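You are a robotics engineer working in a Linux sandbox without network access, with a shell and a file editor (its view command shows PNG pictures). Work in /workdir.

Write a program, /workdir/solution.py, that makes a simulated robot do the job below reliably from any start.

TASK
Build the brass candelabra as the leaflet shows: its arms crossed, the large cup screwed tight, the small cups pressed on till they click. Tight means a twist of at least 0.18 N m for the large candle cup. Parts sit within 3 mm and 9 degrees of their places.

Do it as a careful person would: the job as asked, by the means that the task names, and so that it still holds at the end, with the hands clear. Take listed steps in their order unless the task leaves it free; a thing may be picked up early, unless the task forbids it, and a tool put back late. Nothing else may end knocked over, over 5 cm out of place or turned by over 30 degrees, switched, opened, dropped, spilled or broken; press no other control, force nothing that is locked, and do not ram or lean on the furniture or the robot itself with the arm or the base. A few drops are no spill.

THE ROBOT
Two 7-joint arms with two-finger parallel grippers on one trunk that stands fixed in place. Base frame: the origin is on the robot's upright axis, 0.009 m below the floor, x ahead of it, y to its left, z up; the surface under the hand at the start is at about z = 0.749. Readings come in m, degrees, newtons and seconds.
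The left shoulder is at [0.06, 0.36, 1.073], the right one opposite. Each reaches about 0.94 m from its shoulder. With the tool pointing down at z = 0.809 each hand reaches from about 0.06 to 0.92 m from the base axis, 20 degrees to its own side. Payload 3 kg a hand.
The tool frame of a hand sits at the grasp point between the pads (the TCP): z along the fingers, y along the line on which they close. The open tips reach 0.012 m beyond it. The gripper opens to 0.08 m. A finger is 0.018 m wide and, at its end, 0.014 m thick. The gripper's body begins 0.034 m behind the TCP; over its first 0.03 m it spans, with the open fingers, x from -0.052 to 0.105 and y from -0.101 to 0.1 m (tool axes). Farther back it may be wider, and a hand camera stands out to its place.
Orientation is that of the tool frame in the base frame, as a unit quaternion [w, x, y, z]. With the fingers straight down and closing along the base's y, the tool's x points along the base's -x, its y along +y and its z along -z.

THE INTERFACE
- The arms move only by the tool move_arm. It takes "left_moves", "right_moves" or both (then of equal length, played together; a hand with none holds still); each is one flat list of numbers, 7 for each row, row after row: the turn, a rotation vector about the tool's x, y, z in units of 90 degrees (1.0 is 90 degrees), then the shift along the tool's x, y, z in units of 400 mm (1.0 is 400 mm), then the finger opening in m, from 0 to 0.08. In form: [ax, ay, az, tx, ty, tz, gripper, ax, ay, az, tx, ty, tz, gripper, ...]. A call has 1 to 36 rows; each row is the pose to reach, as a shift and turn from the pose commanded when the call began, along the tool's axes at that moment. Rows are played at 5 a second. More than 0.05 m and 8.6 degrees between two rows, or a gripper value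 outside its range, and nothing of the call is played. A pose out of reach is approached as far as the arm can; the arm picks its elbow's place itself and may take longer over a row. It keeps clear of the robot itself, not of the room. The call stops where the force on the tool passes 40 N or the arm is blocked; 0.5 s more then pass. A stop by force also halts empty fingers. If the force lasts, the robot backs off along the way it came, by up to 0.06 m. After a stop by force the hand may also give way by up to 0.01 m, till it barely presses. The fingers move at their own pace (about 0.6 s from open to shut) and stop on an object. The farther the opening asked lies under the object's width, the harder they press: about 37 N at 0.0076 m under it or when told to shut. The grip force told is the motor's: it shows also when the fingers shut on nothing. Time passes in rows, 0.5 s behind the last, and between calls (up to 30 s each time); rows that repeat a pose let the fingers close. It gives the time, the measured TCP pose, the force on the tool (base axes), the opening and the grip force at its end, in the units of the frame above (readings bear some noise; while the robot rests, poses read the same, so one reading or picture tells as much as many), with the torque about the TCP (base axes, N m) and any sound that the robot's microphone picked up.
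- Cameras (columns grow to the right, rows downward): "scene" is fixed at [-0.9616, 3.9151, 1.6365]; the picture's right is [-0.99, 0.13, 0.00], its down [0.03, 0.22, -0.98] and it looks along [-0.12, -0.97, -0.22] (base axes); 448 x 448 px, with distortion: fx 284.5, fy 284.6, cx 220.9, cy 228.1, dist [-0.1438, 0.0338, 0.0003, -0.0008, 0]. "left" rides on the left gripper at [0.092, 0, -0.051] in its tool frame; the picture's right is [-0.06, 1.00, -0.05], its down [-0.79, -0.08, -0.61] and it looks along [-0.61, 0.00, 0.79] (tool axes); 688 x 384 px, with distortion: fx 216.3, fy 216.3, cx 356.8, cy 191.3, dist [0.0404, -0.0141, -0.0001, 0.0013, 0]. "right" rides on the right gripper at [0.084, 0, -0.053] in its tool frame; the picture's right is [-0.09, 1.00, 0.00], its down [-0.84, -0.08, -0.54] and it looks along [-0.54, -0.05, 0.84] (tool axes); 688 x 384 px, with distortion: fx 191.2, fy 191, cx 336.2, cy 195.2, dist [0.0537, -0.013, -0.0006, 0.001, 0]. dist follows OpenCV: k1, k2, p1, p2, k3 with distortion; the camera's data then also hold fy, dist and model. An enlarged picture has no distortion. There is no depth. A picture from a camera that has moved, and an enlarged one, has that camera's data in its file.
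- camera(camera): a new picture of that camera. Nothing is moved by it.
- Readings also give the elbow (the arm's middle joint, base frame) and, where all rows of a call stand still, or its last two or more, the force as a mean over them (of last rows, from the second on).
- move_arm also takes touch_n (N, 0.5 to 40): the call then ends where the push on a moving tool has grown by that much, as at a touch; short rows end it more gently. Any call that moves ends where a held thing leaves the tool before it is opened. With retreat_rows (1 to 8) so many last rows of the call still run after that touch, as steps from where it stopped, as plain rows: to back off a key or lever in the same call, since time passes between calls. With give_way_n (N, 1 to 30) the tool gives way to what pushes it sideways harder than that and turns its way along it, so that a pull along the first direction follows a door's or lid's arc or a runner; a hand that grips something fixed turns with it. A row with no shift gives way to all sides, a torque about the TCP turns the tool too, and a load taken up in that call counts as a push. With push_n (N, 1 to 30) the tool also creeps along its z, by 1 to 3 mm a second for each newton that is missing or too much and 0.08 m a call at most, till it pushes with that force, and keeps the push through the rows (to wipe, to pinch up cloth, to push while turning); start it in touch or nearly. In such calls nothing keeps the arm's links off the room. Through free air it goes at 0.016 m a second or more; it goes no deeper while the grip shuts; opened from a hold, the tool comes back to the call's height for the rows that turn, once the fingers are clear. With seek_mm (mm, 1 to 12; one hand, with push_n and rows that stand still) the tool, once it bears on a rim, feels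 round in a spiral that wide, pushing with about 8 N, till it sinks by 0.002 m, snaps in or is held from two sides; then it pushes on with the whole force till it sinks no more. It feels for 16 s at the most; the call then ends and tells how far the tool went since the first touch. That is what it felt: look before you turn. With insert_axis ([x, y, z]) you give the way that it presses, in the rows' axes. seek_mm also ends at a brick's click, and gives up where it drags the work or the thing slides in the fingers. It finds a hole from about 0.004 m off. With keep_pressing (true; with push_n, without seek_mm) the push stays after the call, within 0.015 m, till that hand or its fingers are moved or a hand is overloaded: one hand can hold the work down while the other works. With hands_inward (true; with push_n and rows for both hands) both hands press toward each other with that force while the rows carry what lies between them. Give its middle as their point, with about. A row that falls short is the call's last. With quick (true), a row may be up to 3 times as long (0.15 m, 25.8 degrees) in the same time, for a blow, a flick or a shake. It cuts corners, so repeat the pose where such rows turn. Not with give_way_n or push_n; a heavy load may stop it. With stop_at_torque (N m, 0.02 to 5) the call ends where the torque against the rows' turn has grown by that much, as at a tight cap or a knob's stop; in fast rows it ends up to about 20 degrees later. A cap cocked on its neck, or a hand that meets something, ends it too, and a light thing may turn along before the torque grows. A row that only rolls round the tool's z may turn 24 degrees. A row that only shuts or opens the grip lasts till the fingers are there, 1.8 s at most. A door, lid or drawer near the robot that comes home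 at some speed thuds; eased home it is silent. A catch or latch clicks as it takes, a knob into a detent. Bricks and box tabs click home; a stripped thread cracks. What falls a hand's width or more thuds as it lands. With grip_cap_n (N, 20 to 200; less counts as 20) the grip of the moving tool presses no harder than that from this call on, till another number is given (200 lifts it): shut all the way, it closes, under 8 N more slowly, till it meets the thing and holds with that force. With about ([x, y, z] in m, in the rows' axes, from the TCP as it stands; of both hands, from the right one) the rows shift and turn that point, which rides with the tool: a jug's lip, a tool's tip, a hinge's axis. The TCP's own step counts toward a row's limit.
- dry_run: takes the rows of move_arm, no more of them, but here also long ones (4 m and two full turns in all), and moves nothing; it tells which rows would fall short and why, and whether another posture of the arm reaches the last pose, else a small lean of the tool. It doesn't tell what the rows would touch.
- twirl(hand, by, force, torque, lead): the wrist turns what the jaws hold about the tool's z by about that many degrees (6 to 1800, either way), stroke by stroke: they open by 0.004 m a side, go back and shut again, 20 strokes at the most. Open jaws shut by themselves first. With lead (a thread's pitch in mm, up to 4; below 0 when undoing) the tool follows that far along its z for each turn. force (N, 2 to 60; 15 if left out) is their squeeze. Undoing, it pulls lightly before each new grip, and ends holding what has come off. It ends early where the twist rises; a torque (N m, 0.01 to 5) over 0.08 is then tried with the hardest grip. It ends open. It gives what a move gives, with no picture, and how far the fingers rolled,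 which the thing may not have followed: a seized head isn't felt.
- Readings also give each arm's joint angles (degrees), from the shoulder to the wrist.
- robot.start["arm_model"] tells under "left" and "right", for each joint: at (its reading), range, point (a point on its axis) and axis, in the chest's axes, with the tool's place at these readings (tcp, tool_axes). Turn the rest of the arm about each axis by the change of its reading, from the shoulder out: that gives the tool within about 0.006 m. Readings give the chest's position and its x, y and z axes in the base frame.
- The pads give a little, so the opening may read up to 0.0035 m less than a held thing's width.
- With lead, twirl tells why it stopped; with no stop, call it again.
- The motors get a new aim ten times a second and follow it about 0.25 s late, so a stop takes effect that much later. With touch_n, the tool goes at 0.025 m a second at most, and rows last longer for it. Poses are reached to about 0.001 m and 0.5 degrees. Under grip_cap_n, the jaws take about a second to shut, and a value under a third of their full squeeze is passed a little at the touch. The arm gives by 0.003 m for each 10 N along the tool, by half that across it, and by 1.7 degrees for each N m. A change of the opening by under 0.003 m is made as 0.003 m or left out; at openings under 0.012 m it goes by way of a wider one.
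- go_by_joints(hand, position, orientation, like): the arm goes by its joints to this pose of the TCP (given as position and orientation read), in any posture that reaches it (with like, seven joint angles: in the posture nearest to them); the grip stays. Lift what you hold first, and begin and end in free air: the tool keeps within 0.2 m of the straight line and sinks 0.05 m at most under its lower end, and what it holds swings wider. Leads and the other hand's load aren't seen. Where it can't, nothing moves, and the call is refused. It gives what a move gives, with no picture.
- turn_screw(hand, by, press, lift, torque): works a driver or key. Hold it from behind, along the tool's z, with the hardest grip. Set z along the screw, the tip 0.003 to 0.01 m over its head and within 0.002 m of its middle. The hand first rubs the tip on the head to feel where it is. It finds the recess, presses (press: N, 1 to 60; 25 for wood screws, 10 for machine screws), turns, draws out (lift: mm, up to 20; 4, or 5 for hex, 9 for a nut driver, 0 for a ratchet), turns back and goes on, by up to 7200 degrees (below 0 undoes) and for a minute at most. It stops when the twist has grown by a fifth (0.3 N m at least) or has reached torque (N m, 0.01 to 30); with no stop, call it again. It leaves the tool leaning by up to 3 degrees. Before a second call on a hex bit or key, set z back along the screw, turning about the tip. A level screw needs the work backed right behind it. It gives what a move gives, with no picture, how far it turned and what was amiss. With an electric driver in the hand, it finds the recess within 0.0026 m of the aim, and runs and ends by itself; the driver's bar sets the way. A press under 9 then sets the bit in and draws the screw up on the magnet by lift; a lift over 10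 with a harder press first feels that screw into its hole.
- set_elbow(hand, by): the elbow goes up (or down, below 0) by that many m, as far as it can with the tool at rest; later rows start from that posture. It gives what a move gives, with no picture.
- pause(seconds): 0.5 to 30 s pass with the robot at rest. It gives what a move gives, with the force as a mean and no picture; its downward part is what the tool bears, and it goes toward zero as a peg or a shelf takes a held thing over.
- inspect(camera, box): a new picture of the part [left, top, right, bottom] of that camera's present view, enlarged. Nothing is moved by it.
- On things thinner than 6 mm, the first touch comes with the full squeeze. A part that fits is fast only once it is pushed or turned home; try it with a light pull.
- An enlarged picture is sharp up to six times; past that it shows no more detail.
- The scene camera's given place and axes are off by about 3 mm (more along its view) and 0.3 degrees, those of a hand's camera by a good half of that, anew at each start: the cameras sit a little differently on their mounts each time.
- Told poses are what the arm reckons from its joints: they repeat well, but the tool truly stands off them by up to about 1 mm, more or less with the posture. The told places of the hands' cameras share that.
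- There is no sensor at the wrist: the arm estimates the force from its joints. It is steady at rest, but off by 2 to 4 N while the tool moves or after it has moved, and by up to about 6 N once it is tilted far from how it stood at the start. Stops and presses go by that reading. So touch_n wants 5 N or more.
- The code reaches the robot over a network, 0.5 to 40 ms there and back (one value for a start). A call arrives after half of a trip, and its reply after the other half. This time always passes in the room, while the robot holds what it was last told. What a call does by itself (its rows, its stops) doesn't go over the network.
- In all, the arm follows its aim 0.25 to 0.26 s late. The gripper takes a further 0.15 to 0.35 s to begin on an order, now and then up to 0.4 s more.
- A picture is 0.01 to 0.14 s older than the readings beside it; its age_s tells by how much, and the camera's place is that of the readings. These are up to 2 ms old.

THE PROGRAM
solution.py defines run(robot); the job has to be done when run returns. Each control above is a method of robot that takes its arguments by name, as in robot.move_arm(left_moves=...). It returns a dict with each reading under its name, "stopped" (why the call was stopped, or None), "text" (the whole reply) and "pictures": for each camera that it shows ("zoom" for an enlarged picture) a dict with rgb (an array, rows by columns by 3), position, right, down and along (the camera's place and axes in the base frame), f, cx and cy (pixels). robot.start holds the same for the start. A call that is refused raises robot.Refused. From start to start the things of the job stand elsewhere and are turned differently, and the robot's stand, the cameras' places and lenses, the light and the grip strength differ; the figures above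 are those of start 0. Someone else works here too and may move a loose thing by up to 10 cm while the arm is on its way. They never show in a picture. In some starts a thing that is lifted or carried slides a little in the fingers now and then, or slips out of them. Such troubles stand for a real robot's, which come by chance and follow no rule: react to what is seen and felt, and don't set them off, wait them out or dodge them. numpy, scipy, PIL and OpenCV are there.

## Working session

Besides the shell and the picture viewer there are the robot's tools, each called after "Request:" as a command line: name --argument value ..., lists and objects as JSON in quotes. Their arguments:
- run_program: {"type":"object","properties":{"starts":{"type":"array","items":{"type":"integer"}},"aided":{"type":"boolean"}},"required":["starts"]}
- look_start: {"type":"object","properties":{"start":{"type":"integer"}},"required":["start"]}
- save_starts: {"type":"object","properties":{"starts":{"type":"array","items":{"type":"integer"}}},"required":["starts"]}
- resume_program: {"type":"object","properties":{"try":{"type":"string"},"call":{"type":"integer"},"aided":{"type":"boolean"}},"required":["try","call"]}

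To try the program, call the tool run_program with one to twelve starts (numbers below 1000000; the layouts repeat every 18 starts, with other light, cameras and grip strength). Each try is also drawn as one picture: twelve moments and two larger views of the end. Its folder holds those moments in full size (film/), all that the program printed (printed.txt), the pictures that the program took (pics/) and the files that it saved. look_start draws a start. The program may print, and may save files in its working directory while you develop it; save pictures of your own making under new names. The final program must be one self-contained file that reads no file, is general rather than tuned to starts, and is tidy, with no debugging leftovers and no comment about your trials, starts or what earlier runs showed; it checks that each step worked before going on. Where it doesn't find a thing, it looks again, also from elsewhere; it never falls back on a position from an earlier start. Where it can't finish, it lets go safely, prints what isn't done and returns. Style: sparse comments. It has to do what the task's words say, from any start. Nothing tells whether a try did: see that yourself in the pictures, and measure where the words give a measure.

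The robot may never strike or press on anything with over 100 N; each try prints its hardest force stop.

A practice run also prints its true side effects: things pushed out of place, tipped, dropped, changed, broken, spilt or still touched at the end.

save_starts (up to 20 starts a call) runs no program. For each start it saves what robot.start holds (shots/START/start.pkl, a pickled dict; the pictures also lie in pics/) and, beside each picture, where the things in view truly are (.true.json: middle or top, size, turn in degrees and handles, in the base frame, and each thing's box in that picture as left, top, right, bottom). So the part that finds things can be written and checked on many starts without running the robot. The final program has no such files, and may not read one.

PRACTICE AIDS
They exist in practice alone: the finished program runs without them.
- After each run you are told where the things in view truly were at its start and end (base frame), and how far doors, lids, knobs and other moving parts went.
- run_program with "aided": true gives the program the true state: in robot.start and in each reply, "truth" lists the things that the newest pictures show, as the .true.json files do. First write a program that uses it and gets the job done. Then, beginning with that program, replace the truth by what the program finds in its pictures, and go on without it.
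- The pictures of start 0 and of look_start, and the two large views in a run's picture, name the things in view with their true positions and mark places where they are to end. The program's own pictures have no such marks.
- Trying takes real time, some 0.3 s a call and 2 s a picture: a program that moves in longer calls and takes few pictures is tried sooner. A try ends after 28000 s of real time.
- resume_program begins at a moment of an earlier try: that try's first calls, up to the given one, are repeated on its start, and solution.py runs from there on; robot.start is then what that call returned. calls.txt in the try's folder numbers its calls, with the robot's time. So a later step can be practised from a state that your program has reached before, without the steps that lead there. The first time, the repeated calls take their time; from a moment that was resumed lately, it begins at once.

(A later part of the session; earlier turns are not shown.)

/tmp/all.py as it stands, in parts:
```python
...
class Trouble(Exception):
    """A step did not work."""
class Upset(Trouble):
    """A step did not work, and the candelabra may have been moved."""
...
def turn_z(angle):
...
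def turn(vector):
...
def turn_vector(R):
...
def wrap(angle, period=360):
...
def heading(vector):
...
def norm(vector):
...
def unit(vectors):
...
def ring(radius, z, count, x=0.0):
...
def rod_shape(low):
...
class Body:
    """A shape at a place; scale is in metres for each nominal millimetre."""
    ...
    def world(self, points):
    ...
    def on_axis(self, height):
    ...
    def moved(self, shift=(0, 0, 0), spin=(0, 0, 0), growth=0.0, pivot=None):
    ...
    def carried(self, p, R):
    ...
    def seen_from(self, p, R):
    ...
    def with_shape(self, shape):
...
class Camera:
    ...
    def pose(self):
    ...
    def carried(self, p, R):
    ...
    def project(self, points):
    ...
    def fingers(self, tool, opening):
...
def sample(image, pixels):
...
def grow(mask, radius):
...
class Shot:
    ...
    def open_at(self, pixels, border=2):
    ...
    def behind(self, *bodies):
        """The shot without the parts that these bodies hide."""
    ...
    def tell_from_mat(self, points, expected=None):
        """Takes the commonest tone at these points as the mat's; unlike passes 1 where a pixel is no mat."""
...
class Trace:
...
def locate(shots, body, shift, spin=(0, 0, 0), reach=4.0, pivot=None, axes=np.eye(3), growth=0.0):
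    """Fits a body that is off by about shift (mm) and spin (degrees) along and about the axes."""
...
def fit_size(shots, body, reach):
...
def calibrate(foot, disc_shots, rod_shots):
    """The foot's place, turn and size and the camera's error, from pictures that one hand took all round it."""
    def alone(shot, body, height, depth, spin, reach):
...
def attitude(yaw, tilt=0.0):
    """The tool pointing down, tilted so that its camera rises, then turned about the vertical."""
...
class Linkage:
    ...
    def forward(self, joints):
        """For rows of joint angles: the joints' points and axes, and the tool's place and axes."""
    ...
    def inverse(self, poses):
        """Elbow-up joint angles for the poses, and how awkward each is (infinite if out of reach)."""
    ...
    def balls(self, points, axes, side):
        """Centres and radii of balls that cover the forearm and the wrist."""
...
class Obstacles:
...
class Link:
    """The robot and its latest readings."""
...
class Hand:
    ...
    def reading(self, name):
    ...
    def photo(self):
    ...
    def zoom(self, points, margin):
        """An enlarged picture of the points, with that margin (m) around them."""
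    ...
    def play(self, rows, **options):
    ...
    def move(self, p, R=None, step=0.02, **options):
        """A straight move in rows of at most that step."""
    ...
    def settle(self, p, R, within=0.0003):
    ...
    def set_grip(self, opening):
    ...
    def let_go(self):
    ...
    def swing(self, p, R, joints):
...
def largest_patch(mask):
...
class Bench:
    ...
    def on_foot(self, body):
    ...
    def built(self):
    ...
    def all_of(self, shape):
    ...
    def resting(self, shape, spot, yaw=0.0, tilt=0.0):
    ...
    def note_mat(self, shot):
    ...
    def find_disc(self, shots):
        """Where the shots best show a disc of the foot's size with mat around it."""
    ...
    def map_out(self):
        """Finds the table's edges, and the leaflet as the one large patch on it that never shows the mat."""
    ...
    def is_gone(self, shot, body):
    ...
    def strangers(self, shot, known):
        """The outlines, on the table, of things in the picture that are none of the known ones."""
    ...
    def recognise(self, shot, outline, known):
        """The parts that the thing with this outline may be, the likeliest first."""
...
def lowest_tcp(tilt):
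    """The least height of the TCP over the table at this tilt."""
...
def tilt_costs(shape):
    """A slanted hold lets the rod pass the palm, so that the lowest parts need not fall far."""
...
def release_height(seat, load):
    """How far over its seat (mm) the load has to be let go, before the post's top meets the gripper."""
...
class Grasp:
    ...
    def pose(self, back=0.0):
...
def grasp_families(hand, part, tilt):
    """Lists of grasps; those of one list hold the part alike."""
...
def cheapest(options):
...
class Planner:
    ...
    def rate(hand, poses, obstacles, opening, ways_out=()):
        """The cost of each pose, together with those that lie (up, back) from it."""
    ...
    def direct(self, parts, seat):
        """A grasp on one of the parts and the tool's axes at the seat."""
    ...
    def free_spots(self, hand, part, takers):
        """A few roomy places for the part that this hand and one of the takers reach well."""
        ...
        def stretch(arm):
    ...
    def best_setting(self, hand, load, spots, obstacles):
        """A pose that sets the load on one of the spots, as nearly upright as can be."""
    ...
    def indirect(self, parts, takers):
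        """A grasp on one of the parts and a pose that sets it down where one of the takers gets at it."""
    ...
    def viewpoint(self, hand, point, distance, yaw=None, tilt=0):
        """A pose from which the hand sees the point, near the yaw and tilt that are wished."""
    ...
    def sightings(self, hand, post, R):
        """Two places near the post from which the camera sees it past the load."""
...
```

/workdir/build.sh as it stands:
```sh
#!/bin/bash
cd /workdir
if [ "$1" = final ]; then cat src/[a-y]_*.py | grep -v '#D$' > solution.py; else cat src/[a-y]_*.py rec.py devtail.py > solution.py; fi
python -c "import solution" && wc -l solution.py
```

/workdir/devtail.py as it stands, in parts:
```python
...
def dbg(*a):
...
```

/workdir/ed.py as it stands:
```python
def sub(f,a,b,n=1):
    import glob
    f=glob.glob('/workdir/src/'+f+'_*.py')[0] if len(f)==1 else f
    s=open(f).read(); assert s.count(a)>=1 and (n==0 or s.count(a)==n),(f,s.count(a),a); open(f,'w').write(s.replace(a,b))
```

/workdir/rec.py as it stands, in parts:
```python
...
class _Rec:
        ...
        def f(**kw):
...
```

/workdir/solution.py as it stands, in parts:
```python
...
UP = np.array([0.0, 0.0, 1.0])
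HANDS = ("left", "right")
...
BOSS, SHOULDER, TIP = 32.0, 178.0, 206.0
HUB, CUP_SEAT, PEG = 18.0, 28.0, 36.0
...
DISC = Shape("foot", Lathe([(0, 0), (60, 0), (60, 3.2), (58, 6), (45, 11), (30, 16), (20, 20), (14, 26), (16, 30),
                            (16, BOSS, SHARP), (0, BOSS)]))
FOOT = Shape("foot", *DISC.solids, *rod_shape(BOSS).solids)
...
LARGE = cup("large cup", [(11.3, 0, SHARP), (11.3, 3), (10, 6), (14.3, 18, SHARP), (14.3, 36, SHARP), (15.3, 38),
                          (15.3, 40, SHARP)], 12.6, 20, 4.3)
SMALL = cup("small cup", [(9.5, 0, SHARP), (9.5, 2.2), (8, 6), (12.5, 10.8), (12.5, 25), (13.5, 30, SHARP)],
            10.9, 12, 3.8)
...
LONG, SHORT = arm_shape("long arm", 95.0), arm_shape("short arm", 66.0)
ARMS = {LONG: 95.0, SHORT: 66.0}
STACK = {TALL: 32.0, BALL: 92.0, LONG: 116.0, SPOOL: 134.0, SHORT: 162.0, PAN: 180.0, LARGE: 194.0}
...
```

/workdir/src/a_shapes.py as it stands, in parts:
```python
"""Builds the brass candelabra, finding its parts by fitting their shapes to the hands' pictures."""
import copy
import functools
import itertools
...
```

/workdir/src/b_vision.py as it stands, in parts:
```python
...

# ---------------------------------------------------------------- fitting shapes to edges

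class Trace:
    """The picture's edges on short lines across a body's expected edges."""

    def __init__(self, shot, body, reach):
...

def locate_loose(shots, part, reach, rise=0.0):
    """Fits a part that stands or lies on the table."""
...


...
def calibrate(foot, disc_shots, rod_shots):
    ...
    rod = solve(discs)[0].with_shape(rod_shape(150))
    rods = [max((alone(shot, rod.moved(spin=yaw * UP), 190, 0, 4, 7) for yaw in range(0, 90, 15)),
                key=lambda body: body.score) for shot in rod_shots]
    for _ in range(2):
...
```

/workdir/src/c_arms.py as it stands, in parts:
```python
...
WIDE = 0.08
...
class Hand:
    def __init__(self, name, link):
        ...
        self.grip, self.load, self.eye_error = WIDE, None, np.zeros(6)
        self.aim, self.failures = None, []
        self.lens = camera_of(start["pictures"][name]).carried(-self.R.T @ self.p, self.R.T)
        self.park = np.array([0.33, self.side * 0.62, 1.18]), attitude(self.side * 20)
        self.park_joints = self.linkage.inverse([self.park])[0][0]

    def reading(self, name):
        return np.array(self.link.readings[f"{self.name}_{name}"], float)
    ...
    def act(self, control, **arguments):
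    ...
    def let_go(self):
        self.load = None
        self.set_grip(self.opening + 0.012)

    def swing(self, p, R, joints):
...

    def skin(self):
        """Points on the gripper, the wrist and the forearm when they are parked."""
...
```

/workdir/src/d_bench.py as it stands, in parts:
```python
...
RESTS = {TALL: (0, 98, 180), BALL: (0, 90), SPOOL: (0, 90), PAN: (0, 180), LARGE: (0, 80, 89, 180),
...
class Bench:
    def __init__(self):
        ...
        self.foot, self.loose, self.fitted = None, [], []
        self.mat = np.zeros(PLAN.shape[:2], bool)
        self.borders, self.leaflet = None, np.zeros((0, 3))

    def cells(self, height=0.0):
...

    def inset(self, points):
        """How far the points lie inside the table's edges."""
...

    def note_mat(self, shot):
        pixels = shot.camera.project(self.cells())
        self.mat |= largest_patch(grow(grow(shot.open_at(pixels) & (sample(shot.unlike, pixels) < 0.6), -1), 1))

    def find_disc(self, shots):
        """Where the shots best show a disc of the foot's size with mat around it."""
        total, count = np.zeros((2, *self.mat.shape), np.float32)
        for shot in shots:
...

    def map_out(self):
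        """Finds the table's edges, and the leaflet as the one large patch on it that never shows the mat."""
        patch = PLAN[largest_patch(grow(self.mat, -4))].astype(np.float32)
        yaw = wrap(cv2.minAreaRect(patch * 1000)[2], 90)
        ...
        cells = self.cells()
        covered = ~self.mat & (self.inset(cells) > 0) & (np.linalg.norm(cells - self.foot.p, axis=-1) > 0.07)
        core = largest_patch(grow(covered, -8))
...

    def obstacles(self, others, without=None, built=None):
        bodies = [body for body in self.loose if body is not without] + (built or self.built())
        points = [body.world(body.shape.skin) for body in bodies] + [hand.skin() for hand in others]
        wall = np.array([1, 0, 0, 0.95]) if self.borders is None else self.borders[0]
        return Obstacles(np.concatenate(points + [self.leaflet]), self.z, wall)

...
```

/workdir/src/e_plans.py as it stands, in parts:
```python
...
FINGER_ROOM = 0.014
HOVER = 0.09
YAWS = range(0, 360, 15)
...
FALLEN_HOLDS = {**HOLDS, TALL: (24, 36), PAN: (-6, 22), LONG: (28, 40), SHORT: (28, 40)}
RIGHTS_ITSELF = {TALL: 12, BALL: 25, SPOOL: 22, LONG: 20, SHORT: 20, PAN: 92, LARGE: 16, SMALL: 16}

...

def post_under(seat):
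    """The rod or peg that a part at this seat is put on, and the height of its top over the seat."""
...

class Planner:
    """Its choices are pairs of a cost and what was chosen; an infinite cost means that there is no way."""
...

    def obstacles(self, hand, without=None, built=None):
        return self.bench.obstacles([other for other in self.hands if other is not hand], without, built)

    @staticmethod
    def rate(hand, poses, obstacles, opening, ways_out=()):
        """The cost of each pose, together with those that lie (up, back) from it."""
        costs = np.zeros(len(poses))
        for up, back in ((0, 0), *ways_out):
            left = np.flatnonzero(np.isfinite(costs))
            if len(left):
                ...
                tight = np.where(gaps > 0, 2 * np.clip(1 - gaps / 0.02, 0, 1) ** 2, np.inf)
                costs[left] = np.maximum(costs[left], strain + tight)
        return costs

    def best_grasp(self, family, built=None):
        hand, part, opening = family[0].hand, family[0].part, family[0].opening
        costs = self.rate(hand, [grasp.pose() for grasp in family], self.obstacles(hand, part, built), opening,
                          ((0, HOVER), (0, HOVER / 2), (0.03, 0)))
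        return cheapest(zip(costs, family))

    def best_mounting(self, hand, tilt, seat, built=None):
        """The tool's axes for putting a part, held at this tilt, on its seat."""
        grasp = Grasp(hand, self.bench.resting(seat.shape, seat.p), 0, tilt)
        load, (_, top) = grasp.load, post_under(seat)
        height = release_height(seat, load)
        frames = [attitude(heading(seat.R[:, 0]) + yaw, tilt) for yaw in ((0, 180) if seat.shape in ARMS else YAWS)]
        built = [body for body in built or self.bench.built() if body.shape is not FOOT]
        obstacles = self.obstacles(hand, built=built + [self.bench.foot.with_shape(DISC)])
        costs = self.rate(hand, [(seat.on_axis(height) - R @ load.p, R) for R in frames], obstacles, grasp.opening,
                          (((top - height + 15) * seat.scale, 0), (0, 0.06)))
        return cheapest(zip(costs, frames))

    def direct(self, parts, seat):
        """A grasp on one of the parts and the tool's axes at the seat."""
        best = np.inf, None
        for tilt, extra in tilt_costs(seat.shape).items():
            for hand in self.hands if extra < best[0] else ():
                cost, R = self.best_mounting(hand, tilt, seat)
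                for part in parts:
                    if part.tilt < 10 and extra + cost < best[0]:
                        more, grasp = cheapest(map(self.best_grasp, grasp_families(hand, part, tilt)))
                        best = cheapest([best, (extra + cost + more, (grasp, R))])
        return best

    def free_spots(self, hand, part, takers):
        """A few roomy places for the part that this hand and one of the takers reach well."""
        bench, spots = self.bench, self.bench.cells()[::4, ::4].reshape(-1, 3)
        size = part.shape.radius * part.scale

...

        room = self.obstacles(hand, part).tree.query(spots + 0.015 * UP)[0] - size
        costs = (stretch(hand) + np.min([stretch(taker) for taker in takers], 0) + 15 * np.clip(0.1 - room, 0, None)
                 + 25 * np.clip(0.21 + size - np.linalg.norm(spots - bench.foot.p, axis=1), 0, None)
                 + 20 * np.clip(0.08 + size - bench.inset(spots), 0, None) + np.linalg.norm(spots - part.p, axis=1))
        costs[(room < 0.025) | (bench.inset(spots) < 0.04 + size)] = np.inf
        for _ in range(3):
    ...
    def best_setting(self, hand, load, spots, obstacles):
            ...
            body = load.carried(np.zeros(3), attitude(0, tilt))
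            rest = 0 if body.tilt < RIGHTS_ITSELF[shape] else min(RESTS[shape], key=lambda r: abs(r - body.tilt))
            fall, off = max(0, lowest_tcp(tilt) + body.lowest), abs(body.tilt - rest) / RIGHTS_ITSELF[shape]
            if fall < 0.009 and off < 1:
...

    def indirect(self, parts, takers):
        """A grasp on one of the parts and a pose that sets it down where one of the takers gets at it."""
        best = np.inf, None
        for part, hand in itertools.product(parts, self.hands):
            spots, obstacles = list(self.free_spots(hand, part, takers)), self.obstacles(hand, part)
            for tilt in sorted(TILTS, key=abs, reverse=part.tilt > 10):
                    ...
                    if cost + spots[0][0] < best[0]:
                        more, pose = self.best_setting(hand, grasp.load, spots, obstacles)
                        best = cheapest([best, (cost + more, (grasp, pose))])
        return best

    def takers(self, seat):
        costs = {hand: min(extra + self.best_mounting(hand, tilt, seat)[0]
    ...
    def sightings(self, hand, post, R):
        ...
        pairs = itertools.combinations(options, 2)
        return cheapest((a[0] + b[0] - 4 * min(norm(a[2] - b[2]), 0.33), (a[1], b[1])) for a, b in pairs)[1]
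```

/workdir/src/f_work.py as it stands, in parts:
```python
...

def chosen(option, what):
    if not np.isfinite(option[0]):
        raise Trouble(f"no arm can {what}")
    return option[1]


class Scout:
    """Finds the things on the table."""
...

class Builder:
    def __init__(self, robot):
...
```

```bash
cd /workdir && python - <<'E'
from ed import sub
sub('d','''    def obstacles(self, others, without=None, built=None):
        bodies = [body for body in self.loose if body is not without] + (built or self.built())
        points = [body.world(body.shape.skin) for body in bodies] + [hand.skin() for hand in others]
''','''    def obstacles(self, bodies, hands):
        points = [body.world(body.shape.skin) for body in bodies] + [hand.skin for hand in hands]
''')
sub('c','''    def skin(self):''','''    @functools.cached_property
    def skin(self):''')
sub('e','''    def obstacles(self, hand, without=None, built=None):
        return self.bench.obstacles([other for other in self.hands if other is not hand], without, built)
''','''    def among(self, hand, bodies):
        return self.bench.obstacles(bodies, [other for other in self.hands if other is not hand])

    def obstacles(self, hand, without=None, built=None):
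        bodies = self.bench.loose + (built or self.bench.built())
        return self.among(hand, [body for body in bodies if body is not without])
''')
sub('e','''        costs = np.zeros(len(poses))
        for up, back in''','''        costs = np.zeros(len(poses))
        failed = [sum(norm(p - q) < 0.13 and np.trace(R.T @ Q) > 2.9 for q, Q in hand.failures) for p, R in poses]
        for up, back in''')
sub('e','''                costs[left] = np.maximum(costs[left], strain + tight)
        return costs

    def best_grasp(self, family, built=None):
        hand, part, opening = family[0].hand, family[0].part, family[0].opening
        costs = self.rate(hand, [grasp.pose() for grasp in family], self.obstacles(hand, part, built), opening,
                          ((0, HOVER), (0, HOVER / 2), (0.03, 0)))
        return cheapest(zip(costs, family))
''','''                costs[left] = np.maximum(costs[left], strain + tight)
        return costs + 0.5 * np.array(failed)

    def rate_grasps(self, grasps, obstacles):
        return self.rate(grasps[0].hand, [grasp.pose() for grasp in grasps], obstacles, grasps[0].opening,
                         ((0, HOVER), (0, HOVER / 2), (LIFT, 0)))

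    def best_grasp(self, family, built=None):
        return cheapest(zip(self.rate_grasps(family, self.obstacles(family[0].hand, family[0].part, built)), family))

    def hardship(self, part, built=None):
        """The cost of the best grasp on the part, or 1 if there is an easy one."""
        best = np.inf
        for tilt, hand in itertools.product(tilt_costs(part.shape) if part.tilt < 10 else TILTS, self.hands):
            for family in grasp_families(hand, part, tilt) if best > 1 else ():
                best = min(best, self.best_grasp(family, built)[0])
        return max(best, 1)

    def in_the_way(self, part):
        """A thing that blocks the way to the part, and points along the lane that the arm needs."""
        bench, options = self.bench, []
        others = [body for body in bench.loose + bench.built() if body is not part]
        efforts = np.array([2 if body in bench.loose else np.inf if bench.fitted else 8 for body in others])
        for hand in self.hands:
            grasps = [grasp for tilt in TILTS for family in grasp_families(hand, part, tilt) for grasp in family]
            costs = self.rate_grasps(grasps, self.among(hand, []))
            grasps, costs = list(itertools.compress(grasps, costs < np.inf)), costs[costs < np.inf]
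            blocks = np.isinf([self.rate_grasps(grasps, self.among(hand, [body])) for body in others if grasps])
            for cost, grasp, blocked in zip(costs, grasps, blocks.T):
                if blocked.any():
                    options.append((cost + efforts[blocked].sum(), (grasp, others[blocked.argmax()])))
        grasp, blocker = chosen(cheapest(options), f"get at the {part.shape.name}")
        linkage = grasp.hand.linkage
        points, axes = linkage.forward(linkage.inverse([grasp.pose(), grasp.pose(HOVER)])[0])[:2]
        lane = np.r_[linkage.balls(points, axes, grasp.hand.side)[0].reshape(-1, 3), [part.centre]]
        return blocker, lane[lane[:, 2] < bench.z + 0.1 + blocker.shape.height * blocker.scale]
''')
sub('e','HOVER = 0.09','HOVER, LIFT = 0.09, 0.03')
sub('e','''class Planner:''','''def chosen(option, what):
    if not np.isfinite(option[0]):
        raise Trouble(f"no arm can {what}")
    return option[1]


class Planner:''')
sub('e','''    def free_spots(self, hand, part, takers):
        """A few roomy places for the part that this hand and one of the takers reach well."""''','''    def free_spots(self, hand, part, takers, lane=()):
        """A few roomy places for the part, off the lane, that this hand and one of the takers reach well."""''')
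sub('e','''        room = self.obstacles(hand, part).tree.query(spots + 0.015 * UP)[0] - size
        costs = (stretch(hand) + np.min([stretch(taker) for taker in takers], 0) + 15 * np.clip(0.1 - room, 0, None)
                 + 25 * np.clip(0.21 + size - np.linalg.norm(spots - bench.foot.p, axis=1), 0, None)
                 + 20 * np.clip(0.08 + size - bench.inset(spots), 0, None) + np.linalg.norm(spots - part.p, axis=1))
''','''        def crowding(point, wish):
            return np.clip(wish - np.linalg.norm((spots - point)[:, :2], axis=1), 0, None)

        room = self.obstacles(hand, part).tree.query(spots + 0.015 * UP)[0] - size
        costs = (stretch(hand) + np.min([stretch(taker) for taker in takers], 0) + 15 * np.clip(0.1 - room, 0, None)
                 + 25 * crowding(bench.foot.p, 0.21 + size) * (part is not bench.foot) - crowding(part.p, 2) + 2
                 + 60 * np.max([crowding(point, 0.15) for point in lane], 0, initial=0)
                 + 20 * np.clip(0.08 + size - bench.inset(spots), 0, None))
''')
sub('e','def indirect(self, parts, takers):','def indirect(self, parts, takers, lane=()):')
sub('e','self.free_spots(hand, part, takers))','self.free_spots(hand, part, takers, lane))')
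sub('e','''    def takers(self, seat):''','''    def foot_move(self, lane):
        """A hand, its axes and the spot to which it can carry the foot by the rod."""
        foot, options = self.bench.foot, []
        for hand, other in (self.hands, self.hands[::-1]):
            obstacles, frames = self.obstacles(hand, foot), [attitude(yaw) for yaw in YAWS]
            for extra, spot in self.free_spots(hand, foot, [other], lane):
                costs = sum(self.rate(hand, [(p + ROD_HOLD * foot.scale * UP, R) for R in frames], obstacles, 0.03,
                                      [(0.07, 0)]) for p in np.linspace(foot.p, spot, 4))
                options += [(extra + cost, (hand, R, spot)) for cost, R in zip(costs, frames)]
        return cheapest(options)

    def takers(self, seat):''')
sub('e','''RIGHTS_ITSELF = ''','''ROD_HOLD = 192
RIGHTS_ITSELF = ''')
E
cat > src/f_scout.py <<'E'
# ---------------------------------------------------------------- looking round

LOOKOUTS = (((0.58, 0.38), (0.58, 0.1)), ((0.45, 0.22), (0.7, 0.2), (0.5, -0.08), (0.6, 0.55)))
# Yaw, tilt and distance of the hand.
FOOT_VIEWS = ((0, 10, 0.24), (0, 30, 0.05), (0, -25, 0.05), (90, 0, 0.1), (-30, 0, 0.04), (-150, 15, 0.05))


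class Scout:
    """Finds the things on the table."""

    def __init__(self, bench, hands, planner):
        self.bench, self.hands, self.planner = bench, hands, planner
        self.mat_tones, self.doubts = {}, []

    def travel(self, hand, p, R):
        for other in self.hands:
            if other is not hand and norm(other.p - other.park[0]) > 0.02:
                other.travel(*other.park, self.planner.obstacles(other))
        hand.travel(p, R, self.planner.obstacles(hand))

    def view(self, hand, point, distance, yaw, tilt):
        self.travel(hand, *chosen(self.planner.viewpoint(hand, point, distance, yaw, tilt), "get a close look"))

    def on_mat(self, hand, shot):
        cells = self.bench.cells()[::2, ::2].reshape(-1, 3)
        self.mat_tones.setdefault(hand, shot.tell_from_mat(cells[self.bench.inset(cells) > 0], self.mat_tones.get(hand)))
        return shot

    def lookouts(self, places, hands):
        for hand, (x, y) in itertools.product(hands, places):
            self.travel(hand, np.array([x, hand.side * y, self.bench.z + 0.455]), attitude(0, 25))
            if hand.grip < WIDE:
                hand.set_grip(WIDE)
            yield hand

    def find_foot(self):
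        """The foot's disc, roughly, and the pictures that were taken of the table."""
        bench, shots = self.bench, []
        for places in LOOKOUTS:
            shots += [self.on_mat(hand, hand.photo()) for hand in self.lookouts(places, self.hands)]
            disc = fit_size(shots, Body(DISC, bench.find_disc(shots), np.eye(3), bench.scale), 20)
            dbg('disc', disc.p, disc.scale, disc.score)  #D
            if disc.score > GOOD_FIT:
                return disc, shots
        raise Trouble("the foot is not to be seen")

    def study_foot(self, hand):
        """Measures the foot from all sides, and with it how the hand's camera sits."""
        bench, foot, views = self.bench, self.bench.foot, []
        outward, hand.eye_error = heading(foot.p - hand.linkage.shoulder), np.zeros(6)
        for yaw, tilt, distance in FOOT_VIEWS:
            self.view(hand, foot.on_axis(TIP), distance, outward + hand.side * yaw, tilt)
            views.append((hand.zoom(foot.world(DISC.hull), 0.012), hand.zoom(foot.world(rod_shape(165).hull), 0.014)))
        bench.foot, hand.eye_error = calibrate(foot, *zip(*views))
        dbg('foot', hand.name, bench.foot.p, heading(bench.foot.R[:, 0]), bench.foot.scale * 1e3, hand.eye_error * [1e3, 1e3, 1e3, 1, 1, 1])  #D
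        return bench.foot

    def study_arm(self, arm):
        """Measures where the candelabra stands by an arm that is on it."""
        hand, shots = self.hands[0], []
        for yaw in (-40, 40):
            self.view(hand, self.bench.foot.on_axis(TIP), 0.08, yaw, 15)
            shots.append(hand.zoom(arm.world(ring(arm.shape.radius, HUB, 12)), 0.01))
        found = best_fit(locate(shots, arm.moved(spin=yaw * UP), (2, 2, 0), (0, 0, 3), 8) for yaw in range(-90, 90, 5))
        dbg('arm', found.p, found.score, heading(found.R[:, 0]))  #D
        if found.score < GOOD_FIT:
            raise Trouble("the candelabra is not to be made out")
        self.bench.foot = self.bench.foot.seen_from(arm.p, arm.R).carried(found.p, found.R)

    def get_bearings(self):
        bench = self.bench
        disc, shots = self.find_foot()
        if bench.foot is None:
            bench.foot, bench.z = disc.with_shape(FOOT), disc.p[2]
            bench.map_out(shots)
        bench.foot = bench.foot.moved((disc.p - bench.foot.p) * [1, 1, 0])
        arms = [body for body in bench.built() if body.shape in ARMS]
        if arms:
            self.study_arm(arms[0])
            return
        first, second = map(self.study_foot, self.hands[::-1])
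        if norm((first.p - second.p)[:2]) > 0.005:
            raise Trouble("the hands see the foot in different places")
        spin = wrap(heading(first.R[:, 0]) - heading(second.R[:, 0]), 90) / 2
        bench.foot = second.moved((first.p - second.p) / 2, spin * UP, (first.scale / second.scale - 1) / 2)
        bench.z, bench.scale = bench.foot.p[2], bench.foot.scale

    def look(self, hand):
        """Brings the list of loose parts up to date with what the hand sees from where it is."""
        bench, shot = self.bench, self.on_mat(hand, hand.photo())
        unhidden = shot.behind(*bench.built())
        dbg('  gone', [p.shape.name for p in bench.loose if bench.is_gone(unhidden, p)]) if any(bench.is_gone(unhidden, p) for p in bench.loose) else 0  #D
        bench.loose = [part for part in bench.loose if not bench.is_gone(unhidden, part)]
        for outline in bench.strangers(shot, bench.built() + bench.loose)[:14]:
            close = self.on_mat(hand, hand.zoom(outline, 0.02))
            found = bench.recognise(close, outline, bench.built() + bench.loose)
            dbg('  see', outline.mean(0), [(f.shape.name, round(f.tilt), round(f.score, 2)) for f in found[:2]])  #D
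            if found and found[0].score > max([GOOD_FIT] + [other.score + 0.06 for other in found[1:]]):
                bench.loose.append(found[0])
            else:
                self.doubts.append(outline.mean(0))

    def look_closer(self):
        """Gives hands that stand over the things that could not be made out."""
        seen, doubts, self.doubts = [], self.doubts, []
        for spot in doubts:
            if all(norm((spot - place)[:2]) > 0.03 for place in seen + [part.centre for part in self.bench.loose]):
                seen.append(spot)
                inward = heading(self.bench.foot.p - spot)
                views = {hand: self.planner.viewpoint(hand, spot, 0.2, inward, 15) for hand in self.hands}
                hand = min(views, key=lambda hand: views[hand][0])
                if np.isfinite(views[hand][0]) and len(seen) < 8:
                    self.travel(hand, *views[hand][1])
                    yield hand

    def survey(self, wanted):
        """Looks round, from more and more places, till all of the wanted shapes are found."""
        bench, self.doubts = self.bench, []
        hands = sorted(self.hands, key=lambda hand: -norm(hand.p - hand.park[0]))
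        for places in LOOKOUTS:
            bench.loose = [part for part in bench.loose if len(bench.all_of(part.shape)) <= wanted.count(part.shape)]
            stations = itertools.chain(self.lookouts(places[::-1], hands), self.look_closer())
            while not bench.holds(wanted) and (hand := next(stations, None)):
                self.look(hand)


E
git init -q 2>/dev/null; mv src/f_work.py src/g_work.py; python - <<'E'
from ed import sub
s=open('src/g_work.py').read()
i=s.index('class Builder:')
s='''# ---------------------------------------------------------------- building

TOUCH = 6.0
TIGHT, PITCH = 0.3, 1.25
PATIENCE = 14


'''+s[i:]
open('src/g_work.py','w').write(s)
sub('b','''# ---------------------------------------------------------------- fitting shapes to edges
''','''# ---------------------------------------------------------------- fitting shapes to edges

GOOD_FIT = 0.42

''')
sub('b','''def locate_loose(''','''def best_fit(bodies):
    return max(bodies, key=lambda body: body.score)


def locate_loose(''')
sub('b','''    rods = [max((alone(shot, rod.moved(spin=yaw * UP), 190, 0, 4, 7) for yaw in range(0, 90, 15)),
                key=lambda body: body.score) for shot in rod_shots]''','''    rods = [best_fit(alone(shot, rod.moved(spin=yaw * UP), 190, 0, 4, 7) for yaw in range(0, 90, 15))
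            for shot in rod_shots]''')
sub('d','''        self.mat = np.zeros(PLAN.shape[:2], bool)
        self.borders, self.leaflet = None, np.zeros((0, 3))
''','''        self.leaflet = np.zeros((0, 3))
        # Till the table is mapped, it is taken to fill the hands' reach.
        self.borders = np.array([[1, 0, 0, 0.95], [0, 1, 0, 0.3], [-1, 0, 0, -0.35], [0, -1, 0, 0.3]])
''')
sub('d','''    def note_mat(self, shot):
        pixels = shot.camera.project(self.cells())
        self.mat |= largest_patch(grow(grow(shot.open_at(pixels) & (sample(shot.unlike, pixels) < 0.6), -1), 1))
''','''    def bare_mat(self, shot):
        pixels = shot.camera.project(self.cells())
        return largest_patch(grow(grow(shot.open_at(pixels) & (sample(shot.unlike, pixels) < 0.6), -1), 1))
''')
sub('d','np.zeros((2, *self.mat.shape), np.float32)','np.zeros((2, *PLAN.shape[:2]), np.float32)')
sub('d','def map_out(self):','def map_out(self, shots):')
sub('d','''        patch = PLAN[largest_patch(grow(self.mat, -4))]''','''        mat = np.any([self.bare_mat(shot) for shot in shots], 0)
        self.mat = mat  #D
        patch = PLAN[largest_patch(grow(mat, -4))]''')
sub('d','covered = ~self.mat &','covered = ~mat &')
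sub('d','''        wall = np.array([1, 0, 0, 0.95]) if self.borders is None else self.borders[0]
        return Obstacles(np.concatenate(points + [self.leaflet]), self.z, wall)''','''        return Obstacles(np.concatenate(points + [self.leaflet]), self.z, self.borders[0])''')
sub('d','''    def inset(''','''    def holds(self, shapes):
        return all(len(self.all_of(shape)) >= shapes.count(shape) for shape in shapes)

    def inset(''')
E
cat > src/g_work.py <<'E'
# ---------------------------------------------------------------- handling parts

TOUCH = 6.0
TIGHT, PITCH = 0.3, 1.25


def study_load(hand):
    """Measures how the load sits in the fingers."""
    tool, load, best = (hand.p, hand.R), hand.load, None
    shot = hand.zoom(load.carried(*tool).world(load.shape.hull[np.abs(load.shape.hull[:, 0]) < 60]), 0.01)
    for pivot, slide in itertools.product((0, 12, -12, 25, -25), (0, 0.006, 0.012)):
        guess = load.moved(-slide * UP @ tool[1], (0, pivot, 0), pivot=PAD * UP).carried(*tool)
        found = locate([shot], guess, (2, 0.7, 2), (1, 4, load.shape in ARMS), 5, tool[0], tool[1])
        best = found if best is None or found.score > best.score + 0.03 else best
        if best.score > 0.58:
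            break
    new = best.seen_from(*tool)  #D
    dbg('   load', (new.centre - load.centre) * 1e3, turn_vector(new.R @ load.R.T), best.score, slide, pivot)  #D
    if best.score > 0.35:
        hand.load = best.seen_from(*tool)


def lower(hand, heights):
    """Takes the hand straight down through these heights (m, the first is its own), till it touches something."""
    for first in range(1, len(heights), 36):
        drops = np.outer(heights[first:first + 36] - heights[first - 1], UP)
        if hand.play(np.c_[np.zeros_like(drops), drops @ hand.R / 0.4], touch_n=TOUCH)["stopped"]:
            return


def thread_on(hand, seat):
    """Lowers the load over its rod or peg, feeling round where it catches."""
    load, top, scale, keyed = hand.load, post_under(seat)[1], seat.scale, seat.shape in ARMS
    held = load.carried(hand.p, hand.R)
    if held.tilt > 14:
        raise Trouble(f"the {seat.shape.name} has turned in the fingers")
    spin = keyed * wrap(heading(seat.R[:, 0]) - heading(held.R[:, 0]), 180)
    R = turn_z(spin) @ turn(np.degrees(np.cross(held.R[:, 2], UP))) @ hand.R
    if seat.shape in (LARGE, SMALL):
        goal, enough, catches = top - 9, top - 4, [top, top - 9]
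    else:
        goal = max(release_height(seat, load), 1)
        enough, catches = goal + 2.5, [top, top - TIP + SHOULDER, 0]
    across, start = np.array([np.cross(R[:, 1], UP), R[:, 1], UP]), top + 3
    offsets = np.concatenate([[np.zeros(3)], *(ring(r, 0, 8)[[0, 4, 2, 6, 1, 5, 3, 7]] for r in (0.7, 1.4, 2.1))])
    for count, offset in enumerate(0.001 * offsets @ across):
        frame = turn_z(keyed * (0, 2.5, -2.5)[count % 3]) @ R
        base, heights = seat.p + offset - frame @ load.p, [start]
        hand.settle(base + start * scale * UP, frame)
        while heights[-1] > goal:
            careful = any(-3 < heights[-1] - catch < 6 for catch in catches)
            heights.append(max(goal, heights[-1] - (1.5 if careful else 5)))
        lower(hand, scale * np.array(heights))
        height = (hand.p - base)[2] / scale
        dbg('   thread', count, 'height', height, 'top', top, 'goal', goal, (hand.p - base)[:2] * 1e3, hand.reading("contact_force"))  #D
        if height < enough:
            return
        start = min(top, height) + 3
        hand.move(hand.p + (start - height) * scale * UP)
    hand.move(hand.p + (top + 20 - start) * scale * UP, step=0.005)
    raise Trouble(f"the {seat.shape.name} does not go on")


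def press_home(hand):
    """Presses a small cup down, harder and harder, till it clicks."""
    down = unit(-UP @ hand.R * [0.5, 0.5, 1]).tolist()
    for force in (14, 19, 23, 27, 30, 30, None):
        if "snap" in hand.link.sounds or "click" in hand.link.sounds:
            return
        if force:
            hand.play(np.zeros((5, 6)), push_n=force, insert_axis=down)
            dbg('   press', force, hand.p, hand.reading("contact_force"))  #D
    hand.move(hand.p + LIFT * UP, step=0.003)
    raise Trouble("a small cup does not click")


def screw_tight(hand, seat, R):
    """Turns the large cup, which stands on its thread, till the twist is felt."""
    shot = hand.zoom(seat.world(LARGE.hull), 0.012)
    found = best_fit(locate([shot], seat.moved(rise * UP), (1, 1, 2), (2, 2, 0), 5) for rise in (0, 0.005))
    dbg('cup', (found.p - seat.p) * 1e3, found.tilt, found.score)  #D
    if found.score < GOOD_FIT:
        raise Upset("the large cup is not where it was")
    if hand.move(found.on_axis(32), R, 0.005, touch_n=8)["stopped"]:
        raise Upset("the hand met something by the large cup")
    hand.settle(found.on_axis(32), R)
    for _ in range(4):
        stopped = hand.act("twirl", hand=hand.name, by=900, torque=TIGHT, lead=PITCH)["stopped"]
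        dbg('twirl', (hand.p - seat.on_axis(32)) * 1e3, stopped)  #D
        if stopped:
            break
    if "torque asked" not in str(stopped):
        raise Trouble("the large cup did not come tight")


# ---------------------------------------------------------------- building

PATIENCE = 14


class Builder:
    def __init__(self, robot):
        self.link, self.bench = Link(robot), Bench()
        self.hands = [Hand(name, self.link) for name in HANDS]
        self.planner = Planner(self.bench, self.hands)
        self.scout = Scout(self.bench, self.hands, self.planner)
        self.travel, self.seats = self.scout.travel, []
        self.foot_known, self.clearings_left, self.tight = False, 0, False

    def missing(self):
        return [*STACK, *[SMALL] * 4][len(self.bench.fitted):]

    def pick(self, grasp):
        bench, hand, shape = self.bench, grasp.hand, grasp.part.shape
        dbg('pick', shape.name, hand.name, grasp.part.centre, round(grasp.part.tilt), 'yaw', grasp.yaw, 'tilt', grasp.tilt)  #D
        hand.set_grip(grasp.opening)
        self.travel(hand, *grasp.pose(HOVER))
        self.scout.look(hand)
        held = grasp.load.world(shape.skin)
        near = min(0.02 - held[np.abs(held[:, 0]) < 0.02, 2].min(), 0.05)
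        for back, reach in ((near, 9), (0.0, 4)):
            if grasp.part not in bench.loose:
                raise Trouble(f"the {shape.name} is no longer where it was")
            bench.loose.remove(grasp.part)
            shot = hand.zoom(grasp.part.world(shape.hull), 0.001 * reach + 0.003)
            old = grasp.part  #D
            grasp.part = best_fit(locate_loose([shot], grasp.part, share * reach, 1.2) for share in (0.5, 1))
            dbg('   fit', (grasp.part.p - old.p) * 1e3, grasp.part.score, (grasp.part.lowest - bench.z) * 1e3)  #D
            if grasp.part.score < GOOD_FIT:
                raise Trouble(f"the {shape.name} is not as it seemed")
            bench.loose.append(grasp.part)
            hand.way_out = HOVER - back
            if hand.move(*grasp.pose(back), 0.005, touch_n=8)["stopped"]:
                raise Trouble(f"the hand met something by the {shape.name}")
        hand.set_grip(0)
        bench.loose.remove(grasp.part)
        dbg('   grip', hand.opening, grasp.width, (hand.p - grasp.pose()[0]) * 1e3)  #D
        if not -0.008 < hand.opening - grasp.width < 0.003:
            hand.set_grip(grasp.opening)
            raise Trouble(f"the fingers missed the {shape.name}")
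        load = grasp.part.seen_from(hand.p, hand.R)
        hand.load, hand.way_out = load.moved((0, -load.world(grasp.point)[1], 0)), 0.0
        hand.move(hand.p + LIFT * UP, step=0.008)

    def set_down(self, hand, spots):
        """Sets the load on the best of the spots, upright if it can."""
        bench, shape = self.bench, hand.load.shape
        for _ in range(3):
            option = self.planner.best_setting(hand, hand.load, spots, self.planner.obstacles(hand))
            p, R = chosen(option, f"set the {shape.name} down")
            if norm(p + 0.04 * UP - hand.p) < 0.015 and np.trace(R.T @ hand.R) > 2.99:
                break
            self.travel(hand, p + 0.04 * UP, R)
            study_load(hand)
        rest = bench.z - hand.load.carried(np.zeros(3), R).lowest
        floor = max(rest - 0.003, bench.z + lowest_tcp(round(np.degrees(np.arcsin(R[2, 0])))) - 0.001)
        lower(hand, np.r_[np.linspace(hand.p[2], floor + 0.008, 9), floor + np.linspace(0.007, 0, 8)])
        dbg('   set', round(np.degrees(np.arcsin(R[2, 0]))), (hand.p[2] - rest) * 1e3, hand.load.carried(hand.p, hand.R).tilt, hand.reading("contact_force"))  #D
        body = hand.load.carried(hand.p, hand.R)
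        tilt = rest_tilt(body)
        bench.loose.append(bench.resting(shape, body.centre if tilt else body.p, heading(body.R[:, 0]), tilt))
        hand.let_go()

    def move_foot(self, lane):
        bench, self.foot_known = self.bench, False
        hand, R, spot = chosen(self.planner.foot_move(lane), "move the foot")
        hold, shift = bench.foot.on_axis(ROD_HOLD), spot - bench.foot.p
        dbg('MOVE FOOT', hand.name, spot)  #D
        hand.set_grip(0.03)
        self.travel(hand, hold + 0.05 * UP, R)
        hand.way_out = 0.05
        if not hand.move(hold, R, 0.005, touch_n=8)["stopped"]:
            hand.set_grip(0)
            if hand.opening > 0.003:
                hand.move(hold + 0.07 * UP, step=0.008)
                hand.move(hold + 0.07 * UP + shift, step=0.012)
                lower(hand, np.r_[np.linspace(0.07, 0.006, 15), np.linspace(0.005, -0.001, 7)])
        hand.let_go()
        bench.foot = bench.foot.moved(shift)

    def shift(self, parts, seat):
        """Moves one of the parts to an open place, upright if it can; or else the thing that is in its way."""
        option = self.planner.indirect(parts, self.planner.takers(seat))
        if not np.isfinite(option[0]):
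            blocker, lane = self.planner.in_the_way(parts[0])
            if blocker is self.bench.foot:
                self.move_foot(lane)
                return
            option = self.planner.indirect([blocker], self.hands, lane)
        grasp, spots = chosen(option, f"get at the {seat.shape.name}")
        dbg('shift', option[0])  #D
        self.pick(grasp)
        self.set_down(grasp.hand, spots)

    def make_room(self):
        """Moves a part that is hard to get at, or will be once the candelabra has grown; tells if there was one."""
        bench = self.bench
        self.scout.survey(self.missing())
        seats = list(map(bench.on_foot, self.seats))
        for count, seat in enumerate(seats):
            for part in bench.all_of(seat.shape) if count <= len(STACK) else ():
                later = self.planner.hardship(part, [bench.foot, *seats[:count]])
                if later > 1.5 and not later < self.planner.hardship(part) + 0.5:
                    self.shift([part], seat)
                    return True
        return False

    def sight(self, hand, seat, R):
        """The seat, as the loaded hand sees it from two places close by."""
        (post, _), shots = post_under(seat), []
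        places = chosen(self.planner.sightings(hand, post, R), f"see the {post.shape.name} past its load")
        self.travel(hand, places[0], R)
        for p in places:
            hand.settle(p, R, 0.005)
            shots.append(hand.zoom(post.world(post.shape.hull), 0.01))
        study_load(hand)
        shots = [shot.behind(hand.load.carried(*shot.tool)) for shot in shots]
        found = best_fit(locate(shots, post, (reach / 3, reach / 3, 1), reach=reach) for reach in (3, 10))
        dbg('   sight', (found.p - post.p) * 1e3, found.score)  #D
        if found.score < GOOD_FIT or norm(found.p - post.p) > 0.006:
            raise Upset(f"the {post.shape.name} is not where it was")
        return seat.moved(found.p - post.p)

    def check_seated(self, hand, seat, within=0.003):
        """The part as it is seen on its seat, if need be from other sides."""
        for yaw in (None, 0, 70, -70):
            if yaw is not None:
                self.scout.view(hand, seat.centre, 0.13, heading(seat.p - hand.linkage.shoulder) + yaw, -12)
            shot = hand.zoom(seat.world(seat.shape.hull), 0.008)
            if seat.shape not in (LARGE, SMALL):
                top = STACK[seat.shape] + (HUB if seat.shape in ARMS else seat.shape.height)
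                shot = shot.behind(self.bench.foot.with_shape(rod_shape(top)))
            found = locate([shot], seat, (0.6, 0.6, 2.5), (1, 1, 2.5 * (seat.shape in ARMS)), 6)
            dbg('   seen', (found.centre - seat.centre) * 1e3, turn_vector(found.R @ seat.R.T), found.score)  #D
            if found.score > GOOD_FIT and norm(found.centre - seat.centre) < within:
                return found
        raise Trouble(f"the {seat.shape.name} does not sit in its place")

    def mount(self):
        """One step toward having the next part in its place."""
        bench, place = self.bench, self.seats[len(self.bench.fitted)]
        seat = bench.on_foot(place)
        if not bench.all_of(seat.shape):
            self.scout.survey(self.missing())
        parts = bench.all_of(seat.shape)
        if not parts:
            raise Trouble(f"no {seat.shape.name} is to be found")
        cost, plan = self.planner.direct(parts, seat)
        dbg('MOUNT', seat.shape.name, cost)  #D
        if not np.isfinite(cost):
            self.shift(parts, seat)
            return
        grasp, R = plan
        self.pick(grasp)
        hand, seat, self.link.sounds = grasp.hand, self.sight(grasp.hand, seat, R), ""
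        thread_on(hand, seat)
        if seat.shape is SMALL:
            press_home(hand)
        bench.fitted.append(place)
        hand.let_go()
        try:
            found = self.check_seated(hand, seat.moved(0.004 * UP * (seat.shape is LARGE)), 0.005)
        except Trouble:
            bench.fitted.pop()
            raise
        if seat.shape in ARMS:
            spin = wrap(heading(found.R[:, 0]) - heading(seat.R[:, 0])) * UP
            level = place.on_axis(CUP_SEAT)[2]
            self.seats = [other.moved(spin=spin * np.isclose(other.p[2], level), pivot=place.p) for other in self.seats]

    def tighten(self):
        seat = self.bench.built()[-1]
        hand, R = chosen(self.planner.turning(seat), "turn the large cup")
        hand.set_grip(0.05)
        self.travel(hand, seat.on_axis(70), R)
        hand.way_out = 0.05
        screw_tight(hand, seat, R)
        hand.withdraw()
        try:
            self.check_seated(hand, seat)
        except Trouble:
            self.travel(hand, seat.on_axis(70), R)
            hand.way_out = 0.05
            hand.move(seat.on_axis(35), R, 0.005, touch_n=8)
            hand.act("twirl", hand=hand.name, by=-180, force=60, lead=-PITCH)
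            hand.set_grip(0.05)
            raise
        self.tight = True

    def free_hands(self):
        for hand in self.hands:
            hand.withdraw()
            if hand.load is not None:
                part = hand.load.carried(hand.p, hand.R)
                self.set_down(hand, list(self.planner.free_spots(hand, part, [hand])))

    def step(self):
        self.free_hands()
        if not self.foot_known:
            self.scout.get_bearings()
            self.foot_known = True
            if LONG in self.missing():
                self.seats, self.clearings_left = self.planner.seats(), 8
        elif self.clearings_left:
            self.clearings_left -= 1
            self.clearings_left *= self.make_room()
        elif LARGE not in self.missing() and not self.tight:
            self.tighten()
        else:
            self.mount()

    def build(self):
        for hand in self.hands:
            hand.move(np.r_[hand.p[:2], max(hand.p[2], self.bench.z + 0.39)], step=0.04)
            hand.swing(*hand.park, hand.park_joints)
        steps, reason = collections.Counter(), "it took too many steps"
        while self.missing():
            stage = len(self.bench.fitted), self.tight, self.clearings_left > 0
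            steps[stage] += 1
            if steps[stage] > PATIENCE:
                raise Trouble(reason)
            try:
                self.step()
            except Trouble as trouble:
                reason = str(trouble)
                dbg('TROUBLE', reason)  #D
                self.foot_known &= not isinstance(trouble, Upset)
                for hand in self.hands:
                    hand.failures.append(hand.aim)

    def finish(self):
        """Leaves both hands empty and clear of the work."""
        with contextlib.suppress(Trouble):
            self.free_hands()
        for hand in self.hands:
            with contextlib.suppress(Trouble):
                if hand.load is not None:
                    lower(hand, np.arange(hand.p[2], self.bench.z, -0.003))
                    hand.let_go()
                hand.travel(*hand.park, self.planner.obstacles(hand))


def run(robot):
    builder = Builder(robot)
    try:
        builder.build()
    except Trouble as trouble:
        left = [f"fit the {shape.name}" for shape in builder.missing()] + ["tighten the large cup"] * (not builder.tight)
        print(f"Stopped, as {trouble}. Not done: {', '.join(left)}.")
    finally:
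        builder.finish()
E
python - <<'E'
from ed import sub
sub('a','import copy\n','import collections\nimport contextlib\nimport copy\n')
sub('c','''        self.aim, self.failures = None, []
''','')
sub('c','''        self.park_joints = self.linkage.inverse([self.park])[0][0]
''','''        self.park_joints = self.linkage.inverse([self.park])[0][0]
        self.aim, self.failures, self.way_out = self.park, [], 0.0
''')
sub('c','''        self.load = None
        self.set_grip(self.opening + 0.012)
''','''        self.load, self.way_out = None, 0.06
        self.set_grip(self.opening + 0.012)
        self.withdraw()

    def withdraw(self):
        """Draws the fingers back from the thing that they are round."""
        back, self.way_out = self.way_out, 0.0
        if back:
            self.move(self.p - back * self.R[:, 2] + 0.002 * UP, step=0.011)
''')
sub('e','''            rest = 0 if body.tilt < RIGHTS_ITSELF[shape] else min(RESTS[shape], key=lambda r: abs(r - body.tilt))
''','''            rest = rest_tilt(body)
''')
sub('e','''def post_under(''','''def rest_tilt(body):
    """The tilt at which the body comes to rest if it is let go on the table."""
    rests = [0] if body.tilt < RIGHTS_ITSELF[body.shape] else RESTS[body.shape]
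    return min(rests, key=lambda rest: abs(rest - body.tilt))


def post_under(''')
sub('e','''        """A grasp on one of the parts and a pose that sets it down where one of the takers gets at it."""''','''        """A grasp on one of the parts, and spots for it where one of the takers gets at it."""''')
sub('e','''                        more, pose = self.best_setting(hand, grasp.load, spots, obstacles)
                        best = cheapest([best, (cost + more, (grasp, pose))])''','''                        cost += self.best_setting(hand, grasp.load, spots, obstacles)[0]
                        best = cheapest([best, (cost, (grasp, spots))])''')
sub('e','for a, b in pairs)[1]','for a, b in pairs)')
sub('e','''    def takers(self, seat):''','''    def turning(self, seat):
        """A hand and its axes for screwing the large cup, with the wrist in the middle of its range."""
        options = []
        for hand in self.hands:
            R = attitude(heading(seat.p - hand.linkage.shoulder) + hand.side * hand.linkage.limits[:, 6].mean())
            poses = [(seat.on_axis(35), turn_z(yaw) @ R) for yaw in (0, -35, 35, -70, 70)]
            options.append((self.rate(hand, poses, self.obstacles(hand), 0.06, [(0.04, 0)]).max(), (hand, R)))
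        return cheapest(options)

    def takers(self, seat):''')
E
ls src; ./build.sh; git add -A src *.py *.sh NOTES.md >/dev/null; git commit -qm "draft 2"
```

```text
a_shapes.py
b_vision.py
c_arms.py
d_bench.py
e_plans.py
f_scout.py
g_work.py
1864 solution.pybash: git: command not found
bash: git: command not found
```

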